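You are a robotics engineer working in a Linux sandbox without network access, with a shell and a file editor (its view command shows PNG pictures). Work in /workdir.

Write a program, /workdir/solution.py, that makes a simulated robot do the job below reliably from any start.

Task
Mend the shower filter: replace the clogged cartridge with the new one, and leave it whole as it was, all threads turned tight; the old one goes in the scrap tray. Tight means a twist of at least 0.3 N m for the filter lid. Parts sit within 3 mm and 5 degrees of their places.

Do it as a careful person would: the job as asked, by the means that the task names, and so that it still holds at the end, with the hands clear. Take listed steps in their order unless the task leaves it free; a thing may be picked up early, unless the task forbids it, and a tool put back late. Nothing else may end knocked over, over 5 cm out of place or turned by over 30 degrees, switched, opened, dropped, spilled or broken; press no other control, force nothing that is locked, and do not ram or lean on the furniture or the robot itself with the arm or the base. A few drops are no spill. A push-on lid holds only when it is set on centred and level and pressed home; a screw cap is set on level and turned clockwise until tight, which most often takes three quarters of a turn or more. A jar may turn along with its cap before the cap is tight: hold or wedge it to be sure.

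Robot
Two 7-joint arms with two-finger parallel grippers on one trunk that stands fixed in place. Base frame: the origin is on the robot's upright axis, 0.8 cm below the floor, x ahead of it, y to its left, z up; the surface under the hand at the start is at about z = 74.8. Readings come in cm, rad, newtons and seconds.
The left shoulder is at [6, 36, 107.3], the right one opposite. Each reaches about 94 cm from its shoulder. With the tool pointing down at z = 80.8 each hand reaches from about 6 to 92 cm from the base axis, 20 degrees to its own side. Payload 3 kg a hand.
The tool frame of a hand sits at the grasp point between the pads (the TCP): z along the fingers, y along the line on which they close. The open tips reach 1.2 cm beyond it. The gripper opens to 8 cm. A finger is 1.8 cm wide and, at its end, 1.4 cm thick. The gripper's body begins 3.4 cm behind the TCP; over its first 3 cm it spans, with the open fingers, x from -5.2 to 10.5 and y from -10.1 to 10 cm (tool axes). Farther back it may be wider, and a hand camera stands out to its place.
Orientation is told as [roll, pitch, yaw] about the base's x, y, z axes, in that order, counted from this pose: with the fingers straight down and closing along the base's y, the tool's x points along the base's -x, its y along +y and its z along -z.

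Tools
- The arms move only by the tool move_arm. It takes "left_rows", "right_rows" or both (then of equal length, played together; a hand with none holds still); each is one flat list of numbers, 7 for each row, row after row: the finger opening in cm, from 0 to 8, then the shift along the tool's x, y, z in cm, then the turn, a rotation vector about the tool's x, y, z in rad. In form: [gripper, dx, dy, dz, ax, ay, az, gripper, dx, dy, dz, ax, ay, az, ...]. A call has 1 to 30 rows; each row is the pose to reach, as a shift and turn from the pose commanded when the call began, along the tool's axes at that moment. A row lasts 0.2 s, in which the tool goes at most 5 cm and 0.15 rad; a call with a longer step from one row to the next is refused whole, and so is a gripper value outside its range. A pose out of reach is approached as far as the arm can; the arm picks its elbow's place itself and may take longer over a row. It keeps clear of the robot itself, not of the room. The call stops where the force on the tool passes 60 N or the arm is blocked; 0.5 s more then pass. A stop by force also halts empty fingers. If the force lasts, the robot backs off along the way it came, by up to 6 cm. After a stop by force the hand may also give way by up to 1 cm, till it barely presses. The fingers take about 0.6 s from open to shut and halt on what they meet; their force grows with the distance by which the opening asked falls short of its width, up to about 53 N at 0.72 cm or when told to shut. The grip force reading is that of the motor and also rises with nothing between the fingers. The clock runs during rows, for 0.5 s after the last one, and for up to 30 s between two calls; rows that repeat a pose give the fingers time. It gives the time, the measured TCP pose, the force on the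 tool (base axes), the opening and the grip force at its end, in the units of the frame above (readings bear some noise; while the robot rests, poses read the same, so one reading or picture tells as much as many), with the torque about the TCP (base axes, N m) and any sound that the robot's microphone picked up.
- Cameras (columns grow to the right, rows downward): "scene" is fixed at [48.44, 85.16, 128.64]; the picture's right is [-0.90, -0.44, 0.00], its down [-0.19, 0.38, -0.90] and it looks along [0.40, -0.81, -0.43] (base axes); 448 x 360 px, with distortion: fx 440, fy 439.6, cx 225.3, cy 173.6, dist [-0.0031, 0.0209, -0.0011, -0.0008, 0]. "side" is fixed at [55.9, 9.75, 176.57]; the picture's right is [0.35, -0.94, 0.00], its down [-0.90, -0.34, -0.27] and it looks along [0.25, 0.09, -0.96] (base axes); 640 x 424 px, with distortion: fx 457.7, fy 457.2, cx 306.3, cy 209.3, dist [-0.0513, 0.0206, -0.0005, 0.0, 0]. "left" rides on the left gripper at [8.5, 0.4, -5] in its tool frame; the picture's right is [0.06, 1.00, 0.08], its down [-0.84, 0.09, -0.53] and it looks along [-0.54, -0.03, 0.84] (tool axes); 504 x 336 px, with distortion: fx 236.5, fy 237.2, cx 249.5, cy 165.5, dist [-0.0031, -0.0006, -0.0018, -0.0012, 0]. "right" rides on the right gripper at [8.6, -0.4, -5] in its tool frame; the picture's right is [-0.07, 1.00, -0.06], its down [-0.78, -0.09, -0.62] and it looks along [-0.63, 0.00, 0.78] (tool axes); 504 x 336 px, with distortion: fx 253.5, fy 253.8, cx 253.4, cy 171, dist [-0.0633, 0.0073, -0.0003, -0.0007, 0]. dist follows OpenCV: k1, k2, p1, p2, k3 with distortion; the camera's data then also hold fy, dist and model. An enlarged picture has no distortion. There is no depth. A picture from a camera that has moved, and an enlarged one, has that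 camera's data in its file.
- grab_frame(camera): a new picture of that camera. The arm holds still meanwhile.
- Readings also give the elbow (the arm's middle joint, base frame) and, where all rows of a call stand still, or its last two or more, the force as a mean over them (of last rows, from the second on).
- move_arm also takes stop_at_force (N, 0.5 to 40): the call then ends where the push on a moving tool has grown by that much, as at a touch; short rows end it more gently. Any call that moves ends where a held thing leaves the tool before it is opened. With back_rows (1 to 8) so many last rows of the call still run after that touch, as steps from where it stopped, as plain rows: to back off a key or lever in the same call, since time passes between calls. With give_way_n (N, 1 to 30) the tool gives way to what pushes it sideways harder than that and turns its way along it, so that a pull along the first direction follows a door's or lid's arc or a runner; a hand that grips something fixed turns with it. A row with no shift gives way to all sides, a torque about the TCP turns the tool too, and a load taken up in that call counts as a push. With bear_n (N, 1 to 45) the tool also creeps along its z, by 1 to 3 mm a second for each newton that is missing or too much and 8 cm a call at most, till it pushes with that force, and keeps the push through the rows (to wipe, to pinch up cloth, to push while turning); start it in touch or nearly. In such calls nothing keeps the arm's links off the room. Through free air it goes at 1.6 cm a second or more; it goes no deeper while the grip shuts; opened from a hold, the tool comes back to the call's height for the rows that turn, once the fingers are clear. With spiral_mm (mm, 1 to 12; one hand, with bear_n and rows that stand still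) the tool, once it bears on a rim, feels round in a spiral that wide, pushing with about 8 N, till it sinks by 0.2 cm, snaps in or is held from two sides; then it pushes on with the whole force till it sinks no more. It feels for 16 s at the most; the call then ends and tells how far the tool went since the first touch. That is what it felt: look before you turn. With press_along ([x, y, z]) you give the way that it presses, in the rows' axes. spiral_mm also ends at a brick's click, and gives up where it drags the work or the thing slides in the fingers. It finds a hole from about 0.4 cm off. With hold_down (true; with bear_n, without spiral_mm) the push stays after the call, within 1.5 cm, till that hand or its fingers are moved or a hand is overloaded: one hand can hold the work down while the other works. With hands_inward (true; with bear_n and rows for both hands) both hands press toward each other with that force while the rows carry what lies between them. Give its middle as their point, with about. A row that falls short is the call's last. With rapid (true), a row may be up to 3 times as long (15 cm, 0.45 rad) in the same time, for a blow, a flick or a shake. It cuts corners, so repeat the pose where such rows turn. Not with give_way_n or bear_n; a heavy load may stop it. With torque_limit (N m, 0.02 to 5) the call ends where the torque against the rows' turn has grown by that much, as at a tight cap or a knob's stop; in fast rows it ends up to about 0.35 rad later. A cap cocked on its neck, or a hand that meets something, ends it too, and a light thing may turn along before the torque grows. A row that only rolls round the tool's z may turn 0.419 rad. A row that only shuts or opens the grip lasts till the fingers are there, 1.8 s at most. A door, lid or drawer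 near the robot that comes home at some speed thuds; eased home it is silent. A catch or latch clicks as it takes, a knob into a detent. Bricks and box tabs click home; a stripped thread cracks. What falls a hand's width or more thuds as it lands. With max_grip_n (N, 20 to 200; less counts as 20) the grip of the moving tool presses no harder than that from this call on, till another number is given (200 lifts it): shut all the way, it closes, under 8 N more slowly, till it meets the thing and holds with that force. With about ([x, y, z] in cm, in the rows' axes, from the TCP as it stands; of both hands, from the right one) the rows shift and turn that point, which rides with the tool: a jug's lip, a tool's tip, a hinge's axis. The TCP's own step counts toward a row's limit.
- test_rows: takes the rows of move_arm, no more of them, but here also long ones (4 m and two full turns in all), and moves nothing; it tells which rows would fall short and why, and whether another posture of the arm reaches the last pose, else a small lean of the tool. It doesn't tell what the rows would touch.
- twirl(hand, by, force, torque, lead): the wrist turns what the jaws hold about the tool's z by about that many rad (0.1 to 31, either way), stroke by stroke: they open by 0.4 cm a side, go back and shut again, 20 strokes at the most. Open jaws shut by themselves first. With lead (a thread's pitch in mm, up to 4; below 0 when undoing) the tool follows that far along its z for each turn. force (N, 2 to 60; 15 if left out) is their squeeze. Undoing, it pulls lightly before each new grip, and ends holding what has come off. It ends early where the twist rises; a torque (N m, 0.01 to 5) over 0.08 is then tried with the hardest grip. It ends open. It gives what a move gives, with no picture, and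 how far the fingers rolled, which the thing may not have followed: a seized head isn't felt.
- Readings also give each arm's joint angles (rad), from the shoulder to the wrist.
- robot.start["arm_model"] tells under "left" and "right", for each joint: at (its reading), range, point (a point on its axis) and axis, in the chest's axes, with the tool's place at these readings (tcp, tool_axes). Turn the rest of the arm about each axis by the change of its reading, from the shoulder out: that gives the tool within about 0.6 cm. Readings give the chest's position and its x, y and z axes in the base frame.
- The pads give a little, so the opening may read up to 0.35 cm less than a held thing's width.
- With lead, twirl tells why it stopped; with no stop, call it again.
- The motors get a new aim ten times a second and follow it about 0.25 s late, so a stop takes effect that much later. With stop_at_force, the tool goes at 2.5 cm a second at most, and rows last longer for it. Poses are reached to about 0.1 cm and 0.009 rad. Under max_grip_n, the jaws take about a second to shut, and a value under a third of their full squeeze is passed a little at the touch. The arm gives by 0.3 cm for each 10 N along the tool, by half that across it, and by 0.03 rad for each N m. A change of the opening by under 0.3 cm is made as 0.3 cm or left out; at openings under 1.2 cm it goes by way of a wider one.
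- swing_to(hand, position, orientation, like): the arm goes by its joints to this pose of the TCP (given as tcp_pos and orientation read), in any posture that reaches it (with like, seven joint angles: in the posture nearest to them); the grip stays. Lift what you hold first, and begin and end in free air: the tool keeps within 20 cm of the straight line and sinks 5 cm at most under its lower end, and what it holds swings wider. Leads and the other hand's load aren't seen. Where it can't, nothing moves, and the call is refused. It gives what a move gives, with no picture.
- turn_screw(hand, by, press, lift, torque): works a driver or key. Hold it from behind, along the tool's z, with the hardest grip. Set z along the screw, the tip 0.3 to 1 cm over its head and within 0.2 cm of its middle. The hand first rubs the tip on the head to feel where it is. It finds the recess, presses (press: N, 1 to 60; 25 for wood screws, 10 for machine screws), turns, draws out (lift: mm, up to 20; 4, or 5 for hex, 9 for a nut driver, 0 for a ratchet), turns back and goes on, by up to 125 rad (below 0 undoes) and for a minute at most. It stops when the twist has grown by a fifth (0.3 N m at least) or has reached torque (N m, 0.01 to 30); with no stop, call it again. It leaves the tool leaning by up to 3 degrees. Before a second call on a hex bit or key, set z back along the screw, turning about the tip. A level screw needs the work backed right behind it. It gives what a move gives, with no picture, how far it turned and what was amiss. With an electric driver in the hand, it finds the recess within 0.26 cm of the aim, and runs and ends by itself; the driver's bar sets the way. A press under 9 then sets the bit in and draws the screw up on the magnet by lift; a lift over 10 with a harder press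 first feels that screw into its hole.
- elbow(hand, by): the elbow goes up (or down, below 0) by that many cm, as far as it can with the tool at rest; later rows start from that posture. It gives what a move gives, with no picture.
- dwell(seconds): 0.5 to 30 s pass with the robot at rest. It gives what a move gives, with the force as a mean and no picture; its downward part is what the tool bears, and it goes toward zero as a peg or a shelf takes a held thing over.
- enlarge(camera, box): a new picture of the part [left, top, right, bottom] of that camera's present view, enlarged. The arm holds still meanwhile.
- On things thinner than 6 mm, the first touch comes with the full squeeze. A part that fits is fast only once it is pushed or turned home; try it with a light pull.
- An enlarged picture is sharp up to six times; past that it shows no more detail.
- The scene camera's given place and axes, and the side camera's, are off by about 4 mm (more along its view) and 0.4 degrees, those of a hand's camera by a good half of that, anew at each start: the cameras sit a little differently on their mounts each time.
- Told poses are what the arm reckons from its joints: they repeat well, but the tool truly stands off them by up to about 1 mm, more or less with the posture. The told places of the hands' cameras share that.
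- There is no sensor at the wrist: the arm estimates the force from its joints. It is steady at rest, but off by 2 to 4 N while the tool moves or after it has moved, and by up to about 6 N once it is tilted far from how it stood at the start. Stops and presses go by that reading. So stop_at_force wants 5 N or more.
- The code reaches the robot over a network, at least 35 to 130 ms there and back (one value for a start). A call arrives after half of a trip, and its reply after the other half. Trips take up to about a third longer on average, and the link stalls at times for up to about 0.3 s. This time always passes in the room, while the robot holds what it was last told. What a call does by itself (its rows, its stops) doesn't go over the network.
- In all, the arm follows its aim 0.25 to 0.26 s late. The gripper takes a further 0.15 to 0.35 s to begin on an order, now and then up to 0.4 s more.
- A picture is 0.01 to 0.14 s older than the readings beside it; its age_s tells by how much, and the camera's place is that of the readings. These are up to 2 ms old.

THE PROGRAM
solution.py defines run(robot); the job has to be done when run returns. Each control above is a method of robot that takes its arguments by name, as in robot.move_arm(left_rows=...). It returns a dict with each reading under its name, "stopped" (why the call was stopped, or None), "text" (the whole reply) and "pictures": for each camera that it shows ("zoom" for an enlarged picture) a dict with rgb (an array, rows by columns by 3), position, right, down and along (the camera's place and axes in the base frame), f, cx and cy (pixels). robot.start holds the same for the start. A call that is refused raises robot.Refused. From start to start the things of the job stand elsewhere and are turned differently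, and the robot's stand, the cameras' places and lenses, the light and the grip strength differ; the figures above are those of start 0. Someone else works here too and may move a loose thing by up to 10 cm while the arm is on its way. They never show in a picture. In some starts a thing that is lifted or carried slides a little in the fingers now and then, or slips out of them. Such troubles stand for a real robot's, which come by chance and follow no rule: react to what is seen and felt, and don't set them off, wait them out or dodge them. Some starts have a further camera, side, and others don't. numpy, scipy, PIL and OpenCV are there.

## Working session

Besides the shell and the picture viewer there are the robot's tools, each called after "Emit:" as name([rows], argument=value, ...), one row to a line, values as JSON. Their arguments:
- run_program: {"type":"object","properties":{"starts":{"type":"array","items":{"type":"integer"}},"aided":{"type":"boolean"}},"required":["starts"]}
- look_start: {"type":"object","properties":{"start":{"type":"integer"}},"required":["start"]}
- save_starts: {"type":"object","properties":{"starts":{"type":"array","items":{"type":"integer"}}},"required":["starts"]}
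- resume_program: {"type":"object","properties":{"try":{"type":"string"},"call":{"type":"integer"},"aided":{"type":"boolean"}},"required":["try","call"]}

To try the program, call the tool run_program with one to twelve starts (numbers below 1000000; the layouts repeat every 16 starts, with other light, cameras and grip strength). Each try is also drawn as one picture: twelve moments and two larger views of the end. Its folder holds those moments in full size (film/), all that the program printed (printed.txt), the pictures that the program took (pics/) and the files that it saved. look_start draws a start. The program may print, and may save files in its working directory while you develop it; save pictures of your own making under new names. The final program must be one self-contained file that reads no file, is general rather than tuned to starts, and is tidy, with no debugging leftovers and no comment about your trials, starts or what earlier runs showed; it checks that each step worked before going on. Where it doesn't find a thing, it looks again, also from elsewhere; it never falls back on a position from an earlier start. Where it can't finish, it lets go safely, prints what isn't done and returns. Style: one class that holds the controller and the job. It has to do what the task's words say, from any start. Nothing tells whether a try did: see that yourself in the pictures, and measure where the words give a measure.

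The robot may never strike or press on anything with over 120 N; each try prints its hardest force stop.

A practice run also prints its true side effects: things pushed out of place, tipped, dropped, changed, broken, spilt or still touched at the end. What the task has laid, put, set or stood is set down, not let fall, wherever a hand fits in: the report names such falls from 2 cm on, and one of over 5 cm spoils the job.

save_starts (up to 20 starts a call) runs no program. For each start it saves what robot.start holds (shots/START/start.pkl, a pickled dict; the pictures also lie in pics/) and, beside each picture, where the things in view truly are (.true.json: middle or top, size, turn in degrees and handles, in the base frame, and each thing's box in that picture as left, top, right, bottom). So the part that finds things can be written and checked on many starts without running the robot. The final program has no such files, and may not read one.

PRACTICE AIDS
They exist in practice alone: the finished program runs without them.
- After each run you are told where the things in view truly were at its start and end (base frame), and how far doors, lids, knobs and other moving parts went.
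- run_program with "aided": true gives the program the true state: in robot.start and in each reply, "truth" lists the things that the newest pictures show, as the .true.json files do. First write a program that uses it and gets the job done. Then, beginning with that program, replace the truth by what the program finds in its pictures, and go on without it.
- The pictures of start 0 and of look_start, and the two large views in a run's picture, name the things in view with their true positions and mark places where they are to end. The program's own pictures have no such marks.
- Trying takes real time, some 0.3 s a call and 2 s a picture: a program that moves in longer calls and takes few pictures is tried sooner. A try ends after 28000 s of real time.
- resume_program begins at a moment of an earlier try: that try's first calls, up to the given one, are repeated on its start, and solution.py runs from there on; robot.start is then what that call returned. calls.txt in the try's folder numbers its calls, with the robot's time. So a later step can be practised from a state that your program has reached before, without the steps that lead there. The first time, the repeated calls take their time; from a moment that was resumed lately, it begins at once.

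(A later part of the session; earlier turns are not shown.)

```bash
cd /workdir && cat src/c_*.py src/d_*.py
```

```text
    # ---------------------------------------------------------------- finding things

    def guesses(self, kind, spots):
        """Batches of poses in which a thing may have come to rest with its middle over these spots."""
        shape = KINDS[kind]
        postures = [(UP, shape.height / 2 + level) for level in (-BOARD / 3, 2 * BOARD / 3)]
        for heading in np.arange(0, np.pi if kind in ('old', 'new') else 2 * np.pi, np.pi / 12):
            postures += self.postures(kind, heading)[1:]
        for axis, height in postures:
            foot = (self.table + BOARD / 3) * UP + (height * UP - axis * shape.height / 2) * self.size
            yield np.pad(spots, ((0, 0), (0, 6))) + np.r_[foot, axis, self.size, 0]
        if kind in SEAT and self.body != 'filter':
            perch = self.along(self.things[self.body], KINDS[self.body].height - 1)
            poses = np.r_[perch, UP, self.size, 0] + self.random.normal(size=(3000, 8)) * [1, 1, 1, 0.25, 0.25, 0, 0, 0]
            poses[:, 3:6] /= np.linalg.norm(poses[:, 3:6], axis=1, keepdims=True)
            yield poses

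    def candidates(self, views, kind, spots):
        """The likeliest poses of a thing, apart from where other things are, as (score, kind, pose)."""
        batches = list(self.guesses(kind, np.array(list(spots), float)))
        batches += [batches[0] + lift * np.eye(8)[7] for lift in LIFTS.get(kind, ())]
        poses = np.vstack(batches)
        scores = np.concatenate([self.score(views, kind, batch, False) for batch in batches])
        scores[poses[:, 5] < 1] *= 0.8
        middles = poses[:, :3] + poses[:, 3:6] * KINDS[kind].height / 2 * self.size
        low = middles[:, 2] < self.table + RIM
        for other, pose in self.things.items():
            for height in np.linspace(2, KINDS[other].height - 2, 4):
                scores[low & (np.hypot(*(middles - self.along(pose, height)).T[:2]) < 3.5)] = -1
        for _ in range(6):
            best = np.argmax(scores)
            pose, score = self.fit_resting(views, kind, poses[best], 0.6)
            yield score * (1 if self.upright(pose) else 0.9) * (0.8 if kind == 'housing' else 1), kind, pose
            alike = poses[:, 3:6] @ poses[best, 3:6] > 0.7
            scores[alike & (np.linalg.norm(middles - middles[best], axis=1) < 2.5)] = -1

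    def find(self, kinds, surveys):
        """Finds one thing that is of one of these kinds, and makes sure of it from two sides."""
        seen, visited = [], []
        for view, kind in product(surveys, kinds):
            seen += self.candidates([view], kind, product(range(*SEARCH_X), view.place[1] + np.arange(-32, 33)))
        for score, kind, pose in sorted(seen, key=lambda found: -found[0]):
            place = self.along(pose, KINDS[kind].height / 2)[:2]
            if score < FAINT or len(visited) == 3 or any(np.linalg.norm(place - other) < 3 for other in visited):
                continue
            visited.append(place)
            views = [self.overlook(place, side) for side in (-1, 1)]
            spots = place + np.array(list(product(np.arange(-4, 4.1, 0.5), repeat=2)))
            score, kind, pose = max((found for kind in kinds for found in self.candidates(views, kind, spots)),
                                    key=lambda found: found[0])
            if score > SURE:
                self.things[kind] = pose
                return kind
        return None

    def find_tray(self, views):
        """Finds the red tray, and makes sure of it from close by."""
        for view in views:
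            rough = self.red_box(view)
            close = None if rough is None else self.red_box(self.overlook(rough))
            if close is not None:
                self.tray = close
                return 'tray'
        return None

    def red_box(self, view):
        """The middle of a red patch of the tray's size that lies wholly in the picture."""
        cell = 0.25
        x, y = np.meshgrid(np.arange(*SEARCH_X, cell), np.arange(*SEARCH_Y, cell))
        level = np.full_like(x, self.table + (BOARD + TRAY_RIM) / 2)
        ray = ((np.dstack([x, y, level]) - view.place) @ view.matrix.T).astype(np.float32)
        plan = cv2.remap(view.rgb, ray[..., :2] / np.maximum(ray[..., 2:], 0.5), None, cv2.INTER_LINEAR)
        redness = (plan[..., 0] - plan[..., 1]) / (plan[..., 0] + plan[..., 1] + 10)
        seen = cv2.erode(plan.any(2).astype(np.uint8), np.ones((5, 5))) > 0
        for excess in (0.15, 0.2, 0.11, 0.26):
            red = (redness > np.median(redness[seen]) + excess).astype(np.uint8)
            red = cv2.morphologyEx(red, cv2.MORPH_OPEN, np.ones((5, 5)))
            for patch in cv2.findContours(red, cv2.RETR_EXTERNAL, cv2.CHAIN_APPROX_NONE)[0]:
                middle, sides, _ = cv2.minAreaRect(patch)
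                short, long = np.sort(sides) * cell
                whole = seen[patch[:, 0, 1], patch[:, 0, 0]].all()
                if whole and 7 < short < 15 and 11 < long < 19 and cv2.contourArea(patch) > 0.6 * np.prod(sides):
                    return np.array(middle) * cell + (SEARCH_X[0], SEARCH_Y[0])
        return None

    def take_stock(self):
        """Finds the housing, the loose parts and the tray, looking from elsewhere if need be."""
        surveys = []

        def seek(name, finder):
            for index, vantage in enumerate(VANTAGES):
                if index == len(surveys):
                    if index:
                        self.let_go()
                    for hand in SIDE:
                        self.rest(hand, vantage)
                    surveys.append([self.look(hand) for hand in SIDE])
                found = finder(surveys[index])
                if found:
                    return found
            raise RuntimeError(f'the {name} is not to be seen')

        self.things = {}
        states = STATES[self.stage:self.stage + 2] if self.mounts else ['filter']
        self.body = seek('housing', lambda views: self.find(states, views))
        if self.body != 'filter':
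            seek('lid', lambda views: self.find(['lid'], views))
        if self.stage <= 2 and self.body != 'loaded':
            seek('new cartridge', lambda views: self.find(['new'], views))
        if self.stage == 1 and self.body == 'housing':
            seek('old cartridge', lambda views: self.find(['old'], views))
        if self.stage <= 1:
            seek('tray', self.find_tray)

    def confirm(self, hand, kind, doubt=0.5):
        """Looks whether a thing is still about where it was, and notes its pose."""
        pose, score = self.fit_resting([self.look(hand)], kind, self.things[kind], doubt)
        if score < SURE:
            raise RuntimeError(f'the {NAMES[kind]} is not where it was')
        self.things[kind] = pose
        return pose

    def calibrate(self):
        """Works out how each camera truly sits, and the filter's size, from three views by each hand."""
        self.mounts, pose = {}, self.things['filter']
        views, freedoms = [], []
        for (index, hand), (turn, lean) in product(enumerate(SIDE), [(-1.2, 0), (1.2, 0), (0.8, 0.7)]):
            yaw = self.mid_yaw(hand, pose) + SIDE[hand] * turn
            place = self.along(pose, 12) - 6 * np.r_[np.cos(yaw), np.sin(yaw), 0] if lean else self.along(pose, 16.3)
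            self.travel(hand, np.r_[place, yaw, 0, lean])
            views.append(self.look(hand))
            axes, ways = self.axes(self.pose(hand)).T, np.zeros((2, 2, 3, 8))
            ways[index, 0, :, :3] = -axes
            ways[index, 1, :, :6] = np.c_[np.cross(pose[:3] - views[-1].place, axes), np.cross(UP, axes)]
            freedoms.append(np.r_[(ways * MOUNT_DOUBT[..., None]).reshape(-1, 8),
                                  np.diag([0.4, 0.4, 0.05, 0, 0, 0, 0.008, 0.2])[[0, 1, 2, 6, 7]]])
        shares, score = self.search(views, 'filter', pose, freedoms, effort=3)
        if score < SURE or min(self.score([view], 'filter', pose + shares @ ways, True)
                               for view, ways in zip(views, freedoms)) < LIKELY:
            raise RuntimeError('the views of the filter do not agree')
        self.mounts = dict(zip(SIDE, shares[:12].reshape(2, 2, 3) * MOUNT_DOUBT))
        self.things['filter'] = pose + shares[12:] @ freedoms[0][12:]
        self.size = self.things['filter'][6]

    # ---------------------------------------------------------------- moving the arms

    @staticmethod
    def axes(tool):
        """The tool's x, y and z as columns."""
        return Rotation.from_euler('ZXY', tool[3:] * [1, 1, -1]).as_matrix() * [-1, 1, -1]

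    @staticmethod
    def from_shoulder(hand, place):
        return place - (SHOULDER * [1, SIDE[hand], 1])[:len(place)]

    def bearing(self, hand, place):
        ahead, aside = self.from_shoulder(hand, place[:2])
        return np.arctan2(aside, ahead)

    def mid_yaw(self, hand, place):
        """The yaw in the middle of the wrist's range."""
        return self.bearing(hand, place) - 0.8 * SIDE[hand]

    def unwrap(self, hand, place, yaw):
        middle = self.mid_yaw(hand, place)
        return middle + (yaw - middle + np.pi) % (2 * np.pi) - np.pi

    def yaws(self, hand, place, wish):
        """Yaws within the wrist's range, the nearest to the wish first."""
        middle = self.mid_yaw(hand, place)
        options = np.clip(wish + 0.3 * np.arange(-16, 17), middle - ROLL, middle + ROLL)
        return sorted(set(options), key=lambda yaw: abs(yaw - wish))

    def reaches(self, hand, tool):
        wrist = tool[:3] - WRIST * self.axes(tool)[:, 2]
        return np.linalg.norm(self.from_shoulder(hand, wrist)) < REACH

    def pose(self, hand):
        place = np.array(self.reading[hand + '_tcp_pos'], float)
        yaw, bank, pitch = Rotation.from_euler('xyz', self.reading[hand + '_orientation']).as_euler('ZXY')
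        return np.r_[place, self.unwrap(hand, place, yaw), bank, -pitch]

    @staticmethod
    def raised(tool, by):
        return tool + by * np.eye(6)[2]

    def send(self, hand, rows, **options):
        """Plays rows of shifts and turns with the jaws as they are; tells why the arm stopped."""
        rows = [float(value) for row in rows for value in (self.jaws[hand], *row)]
        self.reading = self.robot.move_arm(**{hand + '_rows': rows}, **options)
        load, stopped = self.load, self.reading['stopped']
        if load and load.hand == hand:
            if 'left the tool' in (stopped or '') or self.reading[hand + '_opening'] < load.width - 1.5:
                self.load = None
                raise RuntimeError(f'the {NAMES[load.kind]} has slipped out')
        return stopped

    def follow(self, hand, stops, pace=4.0, turn=0.1, **options):
        """Goes through these tool poses, at most pace and turn a row; tells why it stopped short."""
        stops = list(stops)
        for _ in range(12):
            here = last = self.pose(hand)
            inverse, rows = self.axes(here).T, []
            while stops and len(rows) < 24:
                gap = stops[0] - last
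                count = np.ceil(max(np.linalg.norm(gap[:3]) / pace, np.abs(gap[3:]).sum() / turn))
                last = stops.pop(0) if count <= 1 else last + gap / count
                rotation = Rotation.from_matrix(inverse @ self.axes(last))
                rows.append(np.r_[inverse @ (last - here)[:3], rotation.as_rotvec()])
            stopped = self.send(hand, rows, **options)
            if stopped or not stops:
                return stopped
        return 'the arm does not follow'

    def move(self, hand, *stops, pace=4.0):
        """Goes through tool poses in free air. An arm that was pressing on something needs a second go."""
        for way in (stops, stops[-1:]):
            stopped = self.follow(hand, way, pace)
            if stopped:
                break
            if np.linalg.norm((self.pose(hand) - stops[-1])[:3]) < 1.0:
                return
        raise RuntimeError(f'the {hand} hand fell short: {stopped or "out of reach"}')

    def nudge(self, hand, rise=0.0, yaw=0.0):
        """A small step from the pose last asked for, so that any push on the work stays."""
        return self.follow(hand, [self.pose(hand) + [0, 0, rise, yaw, 0, 0]], 0.4, 0.02)

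    def roll(self, hand, yaw, lead=0.0, turn=0.4):
        """Rolls an upright tool to that yaw, rising by lead for each radian anticlockwise."""
        by = yaw - self.pose(hand)[3]
        shares = np.linspace(0, 1, int(abs(by) / turn) + 2)[1:]
        if self.send(hand, np.outer(shares, [0, 0, -by * lead, 0, 0, -by])):
            raise RuntimeError(f'the {hand} hand could not turn: {self.reading["stopped"]}')

    def feel(self, hand, goal, pace=0.3, force=TOUCH):
        """Goes gently toward a pose; tells whether it met something. One stop alone may be noise."""
        last = None
        for _ in range(8):
            if not self.follow(hand, [goal], pace, stop_at_force=force):
                return False
            here = self.pose(hand)[:3]
            if last is not None and np.linalg.norm(here - last) < 0.2:
                break
            last, pace = here, 0.2
        return True

    def travel(self, hand, goal):
        """Takes an empty hand to a pose over the top of everything, the other one making room."""
        other = 'left' if hand == 'right' else 'right'
        if self.jaws[other] == OPEN:
            self.rest(other)
        self.hop(hand, goal)

    def within_reach(self, hand, tool):
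        """The same pose, drawn toward the shoulder if the arm would be stretched there."""
        back = np.r_[self.from_shoulder(hand, tool[:2]) / 200, 0, 0, 0, 0]
        return next(tool - k * back for k in range(200) if self.reaches(hand, tool - k * back))

    def hop(self, hand, goal):
        here = self.pose(hand)
        if np.linalg.norm((goal - here) * [1, 1, 1, 10, 10, 10]) > 0.6:
            high = [self.raised(end, max(self.table + TRAVEL_HEIGHT - end[2], 0)) for end in (here, goal)]
            self.move(hand, *(self.within_reach(hand, tool) for tool in np.linspace(*high, 6)), goal)

    def rest(self, hand, vantage=REST):
        x, y, yaw = vantage
        self.hop(hand, np.array([x, y * SIDE[hand], self.table + SURVEY_HEIGHT, yaw * SIDE[hand], 0, 0]))

    def overlook(self, place, side=0):
        """A close view of a place from the nearer hand, from behind it or from one side of that."""
        hand = 'left' if place[1] > 0 else 'right'
        yaw = self.bearing(hand, place) + 0.9 * side
        spot = place[:2] - 3 * np.array([np.cos(yaw), np.sin(yaw)])
        self.travel(hand, self.within_reach(hand, np.r_[spot, self.table + TRAVEL_HEIGHT, yaw, 0, 0]))
        return self.look(hand)

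    def set_jaws(self, hand, opening):
        self.jaws[hand] = opening
        self.send(hand, np.zeros((3, 6)))
        return self.reading[hand + '_opening']

    def grip(self, hand, width):
        """Shuts the jaws on something that is about so wide at size 1."""
        opening = self.set_jaws(hand, 0)
        if abs(opening - width * self.size) > 0.85:
            raise RuntimeError(f'the {hand} hand has no proper grip')
        return opening
```

```bash
cd /workdir && cat src/e_*.py
```

```text
    # ---------------------------------------------------------------- taking and setting down

    def lowest(self, tool, outline, floor=0.2, skip=None):
        """The least height of the TCP at which these points of the tool clear the table and all things."""
        discs = [(self.tray, TRAY_RADIUS, self.table + TRAY_RIM)]
        for kind, pose in self.things.items():
            radius = KINDS[kind].radius * self.size
            for height in np.linspace(0, KINDS[kind].height + pose[7], 0 if kind == skip else 5):
                point = self.along(pose, height)
                discs.append((point[:2], radius, point[2] + radius * np.hypot(*pose[3:5])))
        points = outline @ self.axes(tool).T
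        ground = np.full(len(points), self.table + floor)
        for middle, radius, top in discs:
            over = np.linalg.norm(points[:, :2] + tool[:2] - middle, axis=1) < radius + 1
            ground[over] = np.maximum(ground[over], top + 0.3)
        return (ground - points[:, 2]).max()

    def crowding(self, tool, skip=None):
        """How deep the hand would stick in things at that pose."""
        return max(self.lowest(tool, HAND_OUTLINE, skip=skip) - tool[2], 0)

    def load_outline(self):
        """Both ends of the held thing in the tool's axes."""
        shape, pose = KINDS[self.load.kind], self.load.pose
        angles = np.arange(12) * np.pi / 6
        ring = np.c_[np.cos(angles), np.sin(angles)] @ null_space([pose[3:6]]).T * shape.radius * self.size
        return np.vstack([ring + self.along(pose, height) for height in (0, shape.wall)])

    @staticmethod
    def grip_height(kind, pose):
        """Where along a thing the fingers go; the palm would meet the rim of an upturned lid."""
        return 1.1 if pose[5] < -0.5 else KINDS[kind].grip

    def best_grip(self, kind, pose, goal, wind_up):
        """The handiest way to take a thing, and whether that hand gets it to the goal."""
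        place = self.along(pose, self.grip_height(kind, pose))
        options = []
        for hand in SIDE:
            middle = self.mid_yaw(hand, place)
            if self.upright(pose):
                wish = middle + ROLL if wind_up else self.bearing(hand, place)
                yaws, leans = self.yaws(hand, place, wish), [0, 0.12, 0.24, 0.36, 0.48, 0.6]
            else:  # the camera goes on the side of the thing's head, so that leaning back stands it up
                wish = self.unwrap(hand, place, np.arctan2(-pose[4], -pose[3]))
                yaws, leans = [np.clip(wish, middle - ROLL - 0.3, middle + ROLL + 0.3)], [0.45, 0.2, 0, -0.3, -0.6]
            for yaw, lean in product(yaws, leans):
                tool = np.r_[place, yaw, 0, lean]
                if self.reaches(hand, tool):
                    serves = self.reaches(hand, np.r_[goal, place[2], self.bearing(hand, goal), 0, lean])
                    cost = (5 * self.crowding(tool, kind) + 6 * abs(lean - leans[0]) - 0.02 * SIDE[hand] * place[1]
                            + (abs(yaw - wish) / 4 + 5 * (not serves) if self.upright(pose) else 8 * abs(yaw - wish)))
                    options.append(SimpleNamespace(cost=cost, hand=hand, tool=tool, pose=pose,
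                                                   serves=serves and self.upright(pose)))
        if not options:
            raise RuntimeError(f'the {NAMES[kind]} is out of reach')
        return min(options, key=lambda option: option.cost)

    def take(self, kind, goal, wind_up=False):
        """Grips a loose thing and lifts it; gives the hand, and whether it can go on to the goal."""
        pose = self.things[kind]
        grip = self.best_grip(kind, pose, goal, wind_up)
        flipped = np.r_[self.along(pose, KINDS[kind].wall), -pose[3:6], pose[6:]]
        if kind in ('old', 'new') and pose[5] < 0.5:  # a cartridge's two ends are alike
            grip = min(grip, self.best_grip(kind, flipped, goal, wind_up), key=lambda option: option.cost)
        elif kind == 'lid' and abs(pose[5]) < 0.5:  # a lid's are told apart only from low down
            self.travel(grip.hand, self.raised(grip.tool, 6))
            views = [self.look(grip.hand)]
            pose, _ = max((self.fit_resting(views, kind, way, 0.5) for way in (pose, flipped)), key=lambda fit: fit[1])
            grip = self.best_grip(kind, pose, goal, wind_up)
        self.things[kind] = grip.pose
        self.close_on(grip.hand, kind, grip.tool, self.grip_height(kind, grip.pose))
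        opening = self.grip(grip.hand, 2 * KINDS[kind].radius)
        if self.size_doubt:
            self.size, self.size_doubt = (opening + PAD_GIVE) / (2 * KINDS[kind].radius), 0
        self.bear(grip.hand, kind, self.things.pop(kind))
        self.lift()
        return grip.hand, grip.serves

    def close_on(self, hand, kind, tool, height):
        """Brings the open fingers round a thing at that height, looking at it on the way."""
        def aim():
            return np.r_[self.along(self.things[kind], height), tool[3:]]

        above = self.raised(aim(), 6)
        self.travel(hand, above)
        self.confirm(hand, kind)
        self.move(hand, self.raised(aim(), 4.5))
        if self.feel(hand, aim(), 0.5) and self.pose(hand)[2] > aim()[2] + 0.8:
            raise RuntimeError(f'the fingers met something over the {NAMES[kind]}')
        self.confirm(hand, kind, 0.25)
        if np.linalg.norm((aim() - self.pose(hand))[:2]) > 0.3:
            self.move(hand, np.r_[aim()[:2], self.pose(hand)[2], tool[3:]])

    def bear(self, hand, kind, pose):
        """Notes that the hand has just shut on a thing that was at that pose."""
        tool = self.pose(hand)
        self.load = SimpleNamespace(hand=hand, kind=kind, width=self.reading[hand + '_opening'], source=tool,
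                                    stood=self.upright(pose), pose=None, firm=True)
        self.note_load(pose)
        self.load.pose[[1, 4]] = 0  # the jaws centre it

    def note_load(self, pose):
        tool = self.pose(self.load.hand)
        self.load.pose = np.r_[(pose[:3] - tool[:3]) @ self.axes(tool), pose[3:6] @ self.axes(tool), pose[6:]]

    def load_pose(self):
        tool, pose = self.pose(self.load.hand), self.load.pose
        return np.r_[tool[:3] + self.axes(tool) @ pose[:3], self.axes(tool) @ pose[3:6], pose[6:]]

    def watch_load(self):
        """Looks whether the load has slid in the fingers, and notes how it sits now."""
        load = self.load
        views, pose = [self.look(load.hand)], self.load_pose()
        ahead, across, down = self.axes(self.pose(load.hand)).T
        steady, steady_score = self.fit(views, load.kind, pose, [0.1 * ahead, 0.05 * across, 0.1 * down], lift=0.1)
        slid, slid_score = self.fit(views, load.kind, pose - 0.6 * np.eye(8)[2],
                                    [0.3 * ahead, 0.05 * across, 0.8 * UP], [0.12 * across], lift=0.1)
        if max(steady_score, slid_score) < LIKELY:
            raise RuntimeError(f'the {NAMES[load.kind]} is not to be seen in the hand')
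        self.note_load(slid if slid_score > steady_score + 0.04 else steady)
        if load.firm and -load.pose[:3] @ load.pose[3:6] > KINDS[load.kind].wall * self.size + 0.4:
            raise RuntimeError(f'the {NAMES[load.kind]} has slid to the fingertips')
        return views

    def lift(self):
        self.carry(self.pose(self.load.hand))
        return self.watch_load()

    def carry(self, goal):
        """Takes the load to just over a tool pose, no higher than the things on the way call for."""
        here = self.pose(self.load.hand)
        count = int(max(np.linalg.norm((goal - here)[:2]), np.abs(goal - here)[3:].sum() / 0.09)) + 2
        path = np.linspace(here, goal, count)
        if abs(goal[5] - here[5]) > 0.3:
            path[1:-1] = [self.within_reach(self.load.hand, tool) for tool in path[1:-1]]
        outline = np.vstack([HAND_OUTLINE, self.load_outline()])
        least = np.pad([self.lowest(tool, outline, BOARD) + CLEARANCE for tool in path], 2, 'edge')
        least = np.max([least[k:k + count] for k in range(5)], axis=0)
        path[:, 2] = np.minimum(np.maximum.accumulate(least), np.maximum.accumulate(least[::-1])[::-1])
        self.move(self.load.hand, *path, pace=1.5)

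    def stance(self, spot, level):
        """The tool pose that stands the load there (or lays it, if one turn of the hand won't do)."""
        load = self.load
        lean = np.arctan2(-load.pose[3], -load.pose[5])
        limit, slack = (-1.0, 0.45) if load.kind == 'lid' else (-QUARTER, 0.15)  # the hand meets the table
        lean = max(lean + QUARTER * (lean < limit - slack), limit)
        options = []
        for yaw in self.yaws(load.hand, spot, self.pose(load.hand)[3] if load.stood else SIDE[load.hand] * QUARTER):
            tool = np.array([0, 0, 0, yaw, 0, lean])
            outline = self.load_outline() @ self.axes(tool).T
            tool[:3] = np.r_[spot - outline[:, :2].mean(0), level - outline[:, 2].min()]
            if self.reaches(load.hand, tool):
                options.append(tool)
        return min(options, key=self.crowding, default=None)

    def spots(self, near):
        """Places on the bare table before the board, the nearest first."""
        spots = np.array(list(product(self.bench + np.arange(-6, 3, 1.5), np.arange(-30, 31, 2))))
        return spots[np.argsort(np.linalg.norm(spots - near, axis=1))]

    def is_free(self, spot):
        angles = np.arange(12) * np.pi / 6
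        ring = np.c_[np.cos(angles), np.sin(angles), 0 * angles]
        return self.lowest(np.r_[spot, 0, 0, 0, 0], np.vstack([2 * ring, 5 * ring])) < self.table + 1

    def set_aside(self, near):
        """Sets the load down on the table, as near to that place as there is room."""
        for spot in filter(self.is_free, self.spots(near)):
            tool = self.stance(spot, self.table)
            if tool is not None and self.crowding(tool) < 0.3:
                return self.set_down(spot, self.table)
        raise RuntimeError(f'there is no room for the {NAMES[self.load.kind]}')

    def bring_over(self, spot, level):
        """Carries the load to just over that place; gives the tool pose at which it will touch down."""
        tool = self.stance(spot, level)
        if tool is None:
            raise RuntimeError(f'the place for the {NAMES[self.load.kind]} is out of reach')
        self.carry(tool)
        return tool

    def set_down(self, spot, level):
        self.bring_over(spot, level)
        self.watch_load()
        tool, hand = self.bring_over(spot, level), self.load.hand
        self.feel(hand, self.raised(tool, -2))
        if self.pose(hand)[2] > tool[2] + 0.6:
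            self.watch_load()
            if self.pose(hand)[2] + (self.load_outline() @ self.axes(self.pose(hand))[2]).min() > level + 0.8:
                raise RuntimeError(f'something is in the way under the {NAMES[self.load.kind]}')
        elif level == self.table:
            self.bare.append(spot)
        self.release(self.load.kind, self.load_pose())

    def release(self, kind, pose):
        """Lets go of what now stands at that pose, sees that it clings to no pad, and rises."""
        hand, width = self.load.hand, self.load.width
        self.load, self.things[kind] = None, pose
        for turn in (0.15, -0.3, 0.15, 0):
            self.set_jaws(hand, OPEN)
            if not self.upright(pose):
                break
            tool = self.pose(hand)
            aside = (self.confirm(hand, kind, 0.4)[:3] - tool[:3]) @ self.axes(tool)[:, 1]
            if abs(aside) < (OPEN - width) / 2 - 0.25 or not turn:
                break
            self.nudge(hand, yaw=turn)
            self.set_jaws(hand, 0)
        self.move(hand, self.raised(self.pose(hand), 6), pace=1.5)

    def fetch(self, kind, goal, wind_up=False):
        """Gets a thing upright into a hand that reaches the goal, by way of the table if need be."""
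        for _ in range(4):
            hand, serves = self.take(kind, goal, wind_up)
            if serves:
                return hand
            stood = self.load.stood
            self.set_aside((self.bench - 3, 0 if stood else 14 * SIDE[hand]))
            if not stood:
                self.take_stock()
        raise RuntimeError(f'the {NAMES[kind]} does not stay upright')

    def let_go(self):
        """After a setback: sets down what is still held, opens both hands and takes them clear."""
        load, self.load = self.load, None
        if load and self.set_jaws(load.hand, 0) > 0.5:
            self.load, load.firm, load.width = load, False, self.reading[load.hand + '_opening']
            try:
                if np.linalg.norm((self.pose(load.hand) - load.source)[:2]) > 1:
                    self.watch_load()
                    self.set_aside(self.pose(load.hand)[:2])
            except RuntimeError as setback:
                print(f'While setting down: {setback}.')
            self.load, tool = None, self.pose(load.hand)
            if self.jaws[load.hand] == 0 and self.set_jaws(load.hand, 0) > 0.5:
                self.feel(load.hand, self.raised(tool, self.table + TIP + 1 - tool[2]), 0.5)
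        for hand in SIDE:
            if self.jaws[hand] != OPEN:
                self.set_jaws(hand, OPEN)
            self.rest(hand)
```

```bash
cd /workdir && cat src/f_*.py src/g_*.py
```

```text
    # ---------------------------------------------------------------- work on the housing

    def holding_pose(self, spot, back=0.5):
        """The left hand lies flat: under the lid if there is one, else clear of a rising cartridge."""
        height, lean = (4.95, -1.43) if self.body == 'filter' else (5.55, -1.55)
        return np.array([spot[0], spot[1] + back, self.table + height, QUARTER, 0, lean])

    def twisting_pose(self, pose, swing, back=0.25):
        """The right hand leans away from the left one's camera."""
        tool = np.r_[self.along(pose, 9.7 + pose[7]), QUARTER + swing, 0, 0.92]
        tool[:3] -= back * self.axes(tool)[:, 2]
        return tool

    def is_workable(self, spot, for_holding):
        """Whether both hands get at the housing when it stands there."""
        if not all(self.reaches(hand, np.r_[spot, self.table + TRAVEL_HEIGHT, 0, 0, 0]) for hand in SIDE):
            return False
        pose = np.r_[spot, self.table, UP, self.size, 0]
        tools = [self.holding_pose(spot, back) for back in (0.5, 4, 8)]
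        tools += [self.twisting_pose(pose, swing) for swing in (-SWING, 0, SWING)]
        return not for_holding or spot[0] < self.bench + 3 and max(self.crowding(t, self.body) for t in tools) < 0.2

    def settle(self, for_holding):
        """Sees that the housing stands where it can be worked on."""
        pose = self.things[self.body]
        if not (self.upright(pose) and pose[2] < self.table + 0.8 and self.is_workable(pose[:2], for_holding)):
            spot = self.work_spot()
            self.fetch(self.body, spot)
            self.set_down(spot, self.table)

    def work_spot(self):
        for spot in self.spots((self.bench, 0)):
            if self.is_free(spot) and self.is_workable(spot, True):
                return spot
        raise RuntimeError('there is no room to work on the housing')

    def hold_housing(self):
        self.settle(True)
        self.travel('left', self.holding_pose(self.things[self.body], 8))
        pose = self.confirm('left', self.body)
        self.move('left', self.holding_pose(pose, 5.5))
        if self.feel('left', self.holding_pose(pose), 0.5):
            raise RuntimeError('the left hand met something before the housing')
        self.grip('left', BODY_WIDTH)
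        pose[0] = self.pose('left')[0]

    def leave_housing(self):
        self.set_jaws('left', OPEN)
        self.move('left', self.raised(self.holding_pose(self.things[self.body], 8), 1), pace=1.5)
        self.confirm('left', self.body, 0.8)
        self.rest('left')

    def held_twisting(self, way, strokes):
        """Holds the housing and grips the lid anew for each stroke; way 1 undoes it, -1 does it up.

        Gives the pose at which each stroke is to end, and the twist that is read before it.
        """
        self.hold_housing()
        pose = self.things['filter']
        self.travel('right', self.twisting_pose(pose, -way * SWING, 7))
        if self.feel('right', self.twisting_pose(pose, -way * SWING), 0.5):
            raise RuntimeError('the right hand met something before the lid')
        for _ in range(strokes):
            bias = self.twist()
            self.grip('right', 2 * KINDS['lid'].radius)
            yield self.twisting_pose(pose, way * SWING), bias
            pose[7] = np.clip(pose[7] + way * 2 * SWING * LEAD, 0, 0.8)
            self.set_jaws('right', OPEN)
            self.move('right', self.twisting_pose(pose, -way * SWING))

    def end_twisting(self):
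        self.set_jaws('right', OPEN)
        self.move('right', self.twisting_pose(self.things['filter'], self.pose('right')[3] - QUARTER, 8), pace=1.5)
        self.leave_housing()

    def twist(self):
        """The twist between the two hands; above zero it tightens the lid."""
        return (self.reading['right_moment'][2] - self.reading['left_moment'][2]) / 2

    def loosen_lid(self):
        for stroke, (end, bias) in enumerate(self.held_twisting(1, self.held_strokes + 6), 1):
            self.follow('right', [end], turn=0.06)
            if stroke >= self.held_strokes and bias - self.twist() < LOOSE:
                return self.end_twisting()
        raise RuntimeError('the lid does not come loose')

    def tighten_lid(self):
        """Turns till the twist is well over what is asked, or the pads slip under a good one."""
        snug = 0
        for end, bias in self.held_twisting(-1, 25):
            self.follow('right', [end], turn=0.05, torque_limit=SNUG)
            twists = [self.twist() - bias]
            while min(twists[-2:]) < TIGHT and self.pose('right')[3] > end[3] + 0.03 and len(twists) < 40:
                self.nudge('right', yaw=-0.03)
                twists.append(self.twist() - bias)
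            snug = snug + 1 if twists[-1] > SNUG else 0
            if min(twists[-2:]) >= TIGHT or snug == 2:
                return self.end_twisting()
        raise RuntimeError('the lid does not get tight')

    def spin_lid(self, hand, way, enough):
        """Spins the gripped lid from above, pressing the housing to the table so that it stays.

        Goes on till the lid has gone far enough along the thread or goes no further; gives how far.
        """
        middle, gone = self.mid_yaw(hand, self.pose(hand)), 0.0
        for stroke in range(8):
            if stroke:
                self.set_jaws(hand, self.reading[hand + '_opening'] + 0.9)
                self.roll(hand, middle - way * ROLL)
                spot = self.confirm(hand, 'filter', 0.3)[:2]
                self.move(hand, np.r_[spot, self.pose(hand)[2], middle - way * ROLL, 0, 0])
                self.grip(hand, 2 * KINDS['lid'].radius)
            self.nudge(hand, rise=-0.6)
            height = self.pose(hand)[2]
            self.roll(hand, middle + way * ROLL, LEAD * self.size, 0.25)
            went = way * (self.pose(hand)[2] - height)
            self.nudge(hand, rise=0.6 - way * (2 * ROLL * LEAD * self.size - went))
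            self.things['filter'][7] += way * went
            gone += went
            if gone > enough or (stroke and went < 0.08):
                break
        return gone

    def grip_lid_from_above(self, hand, way):
        yaw = self.mid_yaw(hand, self.things['filter']) - way * ROLL
        self.close_on(hand, 'filter', np.r_[0, 0, 0, yaw, 0, 0], KINDS['filter'].grip + self.things['filter'][7])
        self.grip(hand, 2 * KINDS['lid'].radius)

    def take_off(self, hand):
        """Notes that the gripped lid or cartridge now goes with the hand, not with the housing."""
        part, pose = CARRIES[self.body], self.things.pop(self.body)
        self.bear(hand, part, np.r_[self.along(pose, SEAT[part] + pose[7]), pose[3:7], 0])
        self.body = STATES[self.stage + 1]
        self.things[self.body] = np.r_[pose[:7], 0]

    def put_on(self, part):
        """Fetches the cartridge or the lid and lowers it home; gives the hand and the joint pose."""
        hand = self.fetch(part, self.things[self.body][:2], wind_up=part == 'lid')
        housing = self.things[self.body]
        self.bring_over(housing[:2], self.along(housing, KINDS[self.body].height)[2])
        housing, score = self.fit(self.watch_load(), 'flank', housing, 0.4 * np.eye(3)[:2])
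        if score < LIKELY:
            raise RuntimeError('the housing is not where it was')
        self.things[self.body] = housing
        seat = self.along(housing, SEAT[part])[2]
        entered = (KINDS[self.body].height - SEAT[part] - 1) * self.size
        home = self.stance(housing[:2], seat + 6)
        for tried in range(9):
            aside = 0.2 * np.sqrt(tried) * np.array([np.cos(2.4 * tried), np.sin(2.4 * tried)])
            tool = home + [*aside, -6, 0, 0, 0]
            self.move(hand, np.r_[tool[:2], self.pose(hand)[2], tool[3:]])
            self.feel(hand, self.raised(tool, -0.5), 0.4)
            if part == 'new':
                self.feel(hand, self.raised(tool, -1), 0.3, PUSH)
            proud = self.pose(hand)[2] - tool[2]
            if proud < entered:
                del self.things[self.body]
                self.body = STATES[self.stage + 1]
                self.things[self.body] = np.r_[self.load_pose()[:2], housing[2:7], max(proud, 0) / self.size]
                return hand
            self.nudge(hand, rise=0.9)
        raise RuntimeError(f'the {NAMES[part]} does not go on the housing')

    def press_home(self):
        """Presses the new cartridge into its seat with the shut fingertips."""
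        self.settle(False)
        pose = self.things['loaded']
        yaw = self.bearing('left', pose)
        self.travel('left', np.r_[self.along(pose, 15 + pose[7]), yaw, 0, 0])
        seated = np.r_[self.along(self.confirm('left', 'loaded'), KINDS['loaded'].height) + TIP * UP, yaw, 0, 0]
        above = self.raised(seated, self.pose('left')[2] - seated[2])
        self.set_jaws('left', 0)
        self.move('left', above)
        self.feel('left', self.raised(seated, -1))
        self.feel('left', self.raised(seated, -2.5), 0.2, PRESS)
        proud = self.pose('left')[2] - seated[2]
        self.move('left', above, pace=1.5)
        self.set_jaws('left', OPEN)
        if abs(proud) > 0.35:
            raise RuntimeError('the new cartridge is not in its seat')

    # ---------------------------------------------------------------- the job

    def get_ready(self):
        """Feels the table's height, stands the filter before the robot and checks the cameras on it."""
        if self.bench is None:
            self.bench = self.things['filter'][0] - 14.5
            spot = self.work_spot()
            self.travel('left', np.r_[spot, TABLE + TIP + 4, 0, 0, 0])
            if not self.feel('left', np.r_[spot, TABLE + TIP - 4, 0, 0, 0]):
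                self.bench = None
                raise RuntimeError('the table is not to be felt')
            self.table = self.pose('left')[2] - TIP
            for pose in filter(self.upright, self.things.values()):
                pose[2:6] = self.table + BOARD, *UP
        if self.size_doubt:
            self.home = self.things['filter'][:2]
        self.settle(True)
        self.calibrate()

    def open_filter(self):
        if self.body == 'filter':
            if self.held_strokes:
                self.loosen_lid()
                self.held_strokes = 0
            self.settle(False)
            self.grip_lid_from_above('right', 1)
            self.spin_lid('right', 1, np.inf)
            self.confirm('right', 'filter', 0.3)
            self.take_off('right')
            views, housing = self.lift(), self.things['clogged']
            hanging = housing + np.eye(8)[2] * (self.pose('right') - self.load.source)[2]
            stays, hangs = (self.fit(views, 'flank', pose, 0.2 * np.eye(3))[1] for pose in (housing, hanging))
            if hangs > stays:
                self.held_strokes = 8
                raise RuntimeError('the lid is still on its thread')
            self.set_aside(self.lid_place())
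        elif not self.upright(self.things['lid']) or np.linalg.norm(self.things['lid'][:2] - self.lid_place()) > 5:
            self.fetch('lid', self.lid_place())
            self.set_aside(self.lid_place())

    def lid_place(self):
        return np.array([self.bench - 1.5, -20])

    def pull_old(self):
        """Holds the housing and draws the old cartridge out of it."""
        self.hold_housing()
        lift = self.things['clogged'][7]
        tool = np.r_[self.along(self.things['clogged'], RIM + lift) + 1.7 * UP, QUARTER, 0, 0.6]
        self.travel('right', tool - np.r_[5 * self.axes(tool)[:, 2], 0, 0, 0])
        self.feel('right', tool, 0.5)
        self.grip('right', 2 * KINDS['old'].radius)
        self.take_off('right')
        self.nudge('right', rise=(RIM - SEAT['old'] - lift) * self.size + 2)
        self.watch_load()
        self.carry(tool + [3, -7, 0, 0, 0, 0])
        self.leave_housing()

    def discard_old(self):
        if self.body == 'clogged':
            self.pull_old()
        elif not self.old_is_in_tray():
            self.fetch('old', self.tray)
        if self.load:
            self.set_down(self.tray, self.table + TRAY_FLOOR)
            view = self.overlook(self.tray)
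            tray = self.red_box(view)
            self.things['old'], score = self.fit_resting([view], 'old', self.things['old'], 0.4)
            if tray is None or np.linalg.norm(tray - self.tray) > 2 or score < LIKELY or not self.old_is_in_tray():
                raise RuntimeError('the old cartridge is not to be seen in the tray')

    def old_is_in_tray(self):
        pose = self.things['old']
        middle = self.along(pose, KINDS['old'].height / 2)
        low = pose[2] < self.table + TRAY_RIM - 1.5 if self.upright(pose) else middle[2] < self.table + TRAY_RIM + 0.3
        return low and np.linalg.norm(middle[:2] - self.tray) < 2.5

    def insert_new(self):
        if self.body == 'housing':
            self.settle(False)
            self.nudge(self.put_on('new'), rise=0.2)
            self.release('loaded', self.things['loaded'])
        self.press_home()

    def close_filter(self):
        self.settle(False)
        hand = 'right'
        if self.body == 'loaded':
            hand = self.put_on('lid')
            if abs(self.pose(hand)[5]) > 0.04:
                self.release('filter', self.things['filter'])
            self.load = None
        if self.things['filter'][7] > 0.3:
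            if self.jaws[hand] == OPEN:
                self.grip_lid_from_above(hand, -1)
            gone = self.spin_lid(hand, -1, 0.35 * self.size)
            self.set_jaws(hand, OPEN)
            if gone < 0.1:
                raise RuntimeError('the thread has not caught')
        self.tighten_lid()
        if self.things['filter'][7] > 0.25:
            raise RuntimeError('the lid is not down on its seat')

    def put_back(self):
        if not self.upright(self.things['filter']) or np.linalg.norm(self.things['filter'][:2] - self.home) > 1:
            self.fetch('filter', self.home)
            self.set_down(self.home, self.table + BOARD)

    def attempt(self, step):
        """Does a step; after a setback it lets go, sees how things stand and goes on from there."""
        for tried in range(ATTEMPTS):
            try:
                if tried or not self.things:
                    self.let_go()
                    self.take_stock()
                step()
                return True
            except (RuntimeError, self.robot.Refused) as setback:
                print(f'Setback: {setback}.')
        return False

    def mend(self):
        steps = [(0, self.get_ready, 'getting the filter'), (0, self.open_filter, 'taking the lid off'),
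                 (1, self.discard_old, 'putting the old cartridge in the tray'),
                 (2, self.insert_new, 'seating the new cartridge'),
                 (3, self.close_filter, 'screwing the lid tight'), (4, self.put_back, 'putting the filter back')]
        undone = []
        for self.stage, step, words in steps:
            if undone or not self.attempt(step):
                undone.append(words)
        try:
            self.let_go()
        except (RuntimeError, self.robot.Refused):
            undone.append('taking the hands clear')
        print(f'Not done: {", ".join(undone)}.' if undone else 'The filter is mended.')


def run(robot):
    FilterMender(robot).mend()
```

```bash
cd /workdir && cat devtail.py hook_drop.py hook_cling.py; cat lg.sh lf.sh sm.sh; ls runs | tail -30
```

```text
# ======== development wrapper
import time as _time, traceback as _tb, builtins as _b, pickle as _pk, sys as _sys
_log=open('log.txt','w'); _depth=[0]; _truth={}; _n=[0]; _M=[0]; _data=[]
def L(*a): _log.write(' '*_depth[0]+' '.join(map(str,a))+'\n'); _log.flush()
def print(*a): L('PRINT',*a); _b.print(f'[{_n[0]}]',*a)
def F(x):
    if isinstance(x,np.ndarray): return '['+' '.join('%.2f'%v for v in x.ravel()[:9])+']'
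    if isinstance(x,(float,np.floating)): return '%.2f'%x
    if isinstance(x,(tuple,list)): return '('+','.join(F(v) for v in x[:4])+')'
    if isinstance(x,SimpleNamespace): return '<>'
    return str(x)[:60] if not callable(x) else x.__name__
_NAME={'lid':'filter lid','new':'new cartridge','old':'clogged cartridge'}
def TR(kind):
    t=_truth.get(_NAME.get(kind,'filter housing'))
    s='' if not t else f"truth@{t['n']} {t['centre'][:2]} foot {t['foot_top_z'][0]} tilt {t['tilt']} yaw {t['yaw']}"
    if kind in CARRIES:
        t=_truth.get(_NAME[CARRIES[kind]])
        if t: s+=f" | part@{t['n']} foot {t['foot_top_z'][0]} yaw {t['yaw']}"
    return s
class _Spy:
    def __init__(s,r): s.r=r; s.start=r.start; s.Refused=r.Refused; s.note(r.start)
    def note(s,r):
        for t in r.get('truth') or []:
            if 'centre' in t: _truth[t['name']]=dict(t,n=_n[0])
    def grab_frame(s,camera):
        r=s.r.grab_frame(camera=camera); _n[0]+=1; s.note(r); L(f'#{_n[0]} pic',camera)
        p=dict(r['pictures'][camera]); p['rgb']=cv2.imencode('.png',np.asarray(p['rgb']))[1]; m=_M[0]
        _data.append(dict(n=_n[0],hand=camera,pic=p,truth=dict(_truth),tool=m.pose(camera),jaws=m.reading[camera+'_opening'],table=m.table,size=m.size,mount=m.mounts.get(camera),fits=[])); return r
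    def move_arm(s,**k):
        r=s.r.move_arm(**k); _n[0]+=1; s.note(r); h='left' if 'left_rows' in k else 'right'
        extra=[l for l in r['text'].split('\n') if not l.startswith(('left_','right_','chest','t:')) and 'joints allow' not in l and 'stopped in' not in l]
        L(f"#{_n[0]} t{r['t']} {h[0]} n{len(k[h+'_rows'])//7}",r[h+'_tcp_pos'],r[h+'_orientation'],'F',r[h+'_force'],'tw %.2f'%((r['right_moment'][2]-r['left_moment'][2])/2),'o',r[h+'_opening'],(r['stopped'] or '')[:90],*[e[:120] for e in extra])
        return r
def _wrap(name,kindarg=None):
    f=getattr(FilterMender,name)
    def g(self,*a,**k):
        quiet=_sys._getframe(1).f_code.co_name=='candidates' or (name=='fit' and _sys._getframe(1).f_code.co_name=='fit_resting')
        if quiet: return f(self,*a,**k)
        if kindarg is None: L('>',name,*map(F,a))
        _depth[0]+=1
        try: r=f(self,*a,**k)
        finally: _depth[0]-=1
        if kindarg is not None: L('=',name,a[kindarg],F(r),TR(a[kindarg])); _data[-1]['fits'].append((a[1],np.array(a[2]),r[0].copy(),_sys._getframe(1).f_code.co_name))
        elif name in('calibrate','get_ready'): L('=',name,{h:F(m*[[1],[100]]) for h,m in self.mounts.items()},'table',F(self.table),'size %.3f'%self.size,F(self.things.get('filter')),TR('filter'),_truth['new cartridge']['size'] if _truth else '')
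        elif name=='take_stock': L('= stock',self.body,{k:F(p) for k,p in self.things.items()},F(self.tray),{k:(t['centre'],t['tilt']) for k,t in _truth.items()})
        elif r is not None and name in('spin_lid','red_box','find'): L('=',name,F(r))
        return r
    g.__name__=name; setattr(FilterMender,name,g)
for _m in 'get_ready open_filter discard_old insert_new close_filter put_back take_stock calibrate find red_box take set_down release let_go hold_housing leave_housing loosen_lid tighten_lid spin_lid put_on press_home pull_old lift'.split(): _wrap(_m)
_wrap('fit_resting',1); _wrap('fit',1)
_cand=FilterMender.candidates
def _c(self,views,kind,spots):
    r=sorted(_cand(self,views,kind,spots),key=lambda c:-c[0]); L('cand',len(views),kind,*['%.2f %s %d|'%(s,self.along(p,KINDS[k].height/2).round(1),np.degrees(np.arccos(p[5]))) for s,k,p in r[:3]]); return r
FilterMender.candidates=_c
def _hook(m): pass
def run(robot):
    t=_time.time(); m=FilterMender(_Spy(robot)); _M[0]=m; _hook(m)
    try: m.mend()
    except Exception: L(_tb.format_exc()); raise
    finally: _pk.dump(_data[:200],open('data.pkl','wb')); L('real',round(_time.time()-t),'cpu',round(_time.process_time()))
def _hook(m):
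    rng=np.random.default_rng(int(np.asarray(m.robot.start['pictures']['left']['rgb']).sum())%100000)
    todo=KINDS_TO_DROP.copy(); carry=m.carry
    def c(goal):
        load=m.load
        if load.kind in todo and load.stood and np.linalg.norm((goal-m.pose(load.hand))[:2])>3 and m.mounts:
            todo.remove(load.kind); h=load.hand
            spots=[s for s in m.spots((m.bench,0)) if m.is_free(s) and s[0]>m.bench-2 and s[1]*SIDE[h]>-12]
            s=spots[rng.integers(len(spots))]
            t=np.r_[s,0,m.mid_yaw(h,s)+rng.uniform(-2,2),0,0]; carry(t); t=m.pose(h); t[2]=max(t[2],m.table+DROP_Z[load.kind]); m.move(h,t)
            t[5]=rng.uniform(-1.0,-0.6) if load.kind=='lid' else -0.55
            m.follow(h,[t]); m.load=None; m.set_jaws(h,OPEN); m.set_jaws(h,OPEN)
            raise RuntimeError('TEST DROP '+load.kind)
        return carry(goal)
    m.carry=c
DROP_Z={'lid':9,'old':11,'new':11,'filter':13}
KINDS_TO_DROP=['lid']
def _hook(m):
    def mend():
        m.attempt(m.get_ready); h='right'; rng=np.random.default_rng(1); R=m.robot.r
        def tr():
            t=[t for t in R.grab_frame(camera=h)['truth'] if t['name']=='filter lid']; return np.array(t[0]['centre']),t[0]['tilt']
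        def jaw(o,**k): m.jaws[h]=o; m.send(h,np.zeros((3,6)),**k)
        mid=m.mid_yaw(h,m.things['filter']); m.close_on(h,'filter',np.r_[0,0,0,mid,0,0],10.1); z=m.pose(h)[2]; c,_=tr()
        for mode in ('30','20+200','200'):
            n=0; out=''
            for i in range(70):
                m.move(h,np.r_[c[:2]+rng.normal(size=2)*0.12,z+rng.normal()*0.15,mid+rng.uniform(-.2,.2),0,0])
                for f in mode.split('+'): jaw(0,max_grip_n=int(f))
                jaw(8); c,tilt=tr(); t=m.pose(h); a=(c-t[:3])@m.axes(t)[:,1]
                if abs(a)>0.75:
                    out+=f' {i}'
                    for turn in (.15,-.3,.15,.3):
                        m.nudge(h,yaw=turn); jaw(0); jaw(8); c,tilt=tr(); t=m.pose(h); a=(c-t[:3])@m.axes(t)[:,1]; out+='+'
                        if abs(a)<0.75: break
                    else: print(mode,out,'STUCK'); return
            print(mode,'clings',out,'force',m.reading['right_finger_force'])
    m.mend=mend
#!/bin/bash
# lg.sh RUN from to : compact log between call numbers
awk -v a=$2 -v b=$3 '{if(match($0,/^ *#[0-9]+/)){s=substr($0,RSTART,RLENGTH); gsub(/[ #]/,"",s); n=s+0} if(n>=a&&n<=b)print}' /workdir/runs/$1*/log.txt | sed -E 's/stopped in row ([0-9]+) \([a-z]+ hand\): the (force|torque).*/STOP\1 \2/; s/, / /g; s/^ +//; s/ 0.00 0.00 1.00 / UP /' | cut -c1-${4:-150}
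#!/bin/bash
/workdir/lg.sh $1 $2 $3 400 | grep -v "^#.* pic\|^cand 1\|red_box\|^> find\|^= find\|^= stock\|^> take_stock\|^> let_go" | grep -v "^#.* \(9[0-9]\|10[0-9]\)\.[0-9]*\] \[" | sed -E 's/ -?0.0[01] -?0.0[01] 1.00 / UP /; s/ t[0-9.]+ / /; s/truth@[0-9]+/T/; s/part@[0-9]+//; s/fit_resting/rest/' | cut -c1-${4:-150}
#!/bin/bash
# sm.sh RUN : steps, setbacks and stock only
for d in /workdir/runs/$1*; do echo "== $d"; awk '{if(match($0,/^ *#[0-9]+/)){s=substr($0,RSTART,RLENGTH); gsub(/[ #]/,"",s); n=s} else if($0~/PRINT|^> [^l]|Error|real|spin_lid 0|spin_lid -/){sub(/^ +/,""); printf "%s %s; ", n, substr($0,1,130)}}' $d/log.txt; echo; done
025_start11
025_start13
025_start14
025_start15
025_start4
025_start7
025_start9
027_start7
028_start7
029_start7
030_start19
030_start21
030_start23
030_start26
030_start27
030_start29
030_start3
030_start36
030_start4
030_start52
030_start7
030_start84
031_start7
032_start3
033_start7
034_start7
035_start3
036_start7
037_start7
038_start3
```

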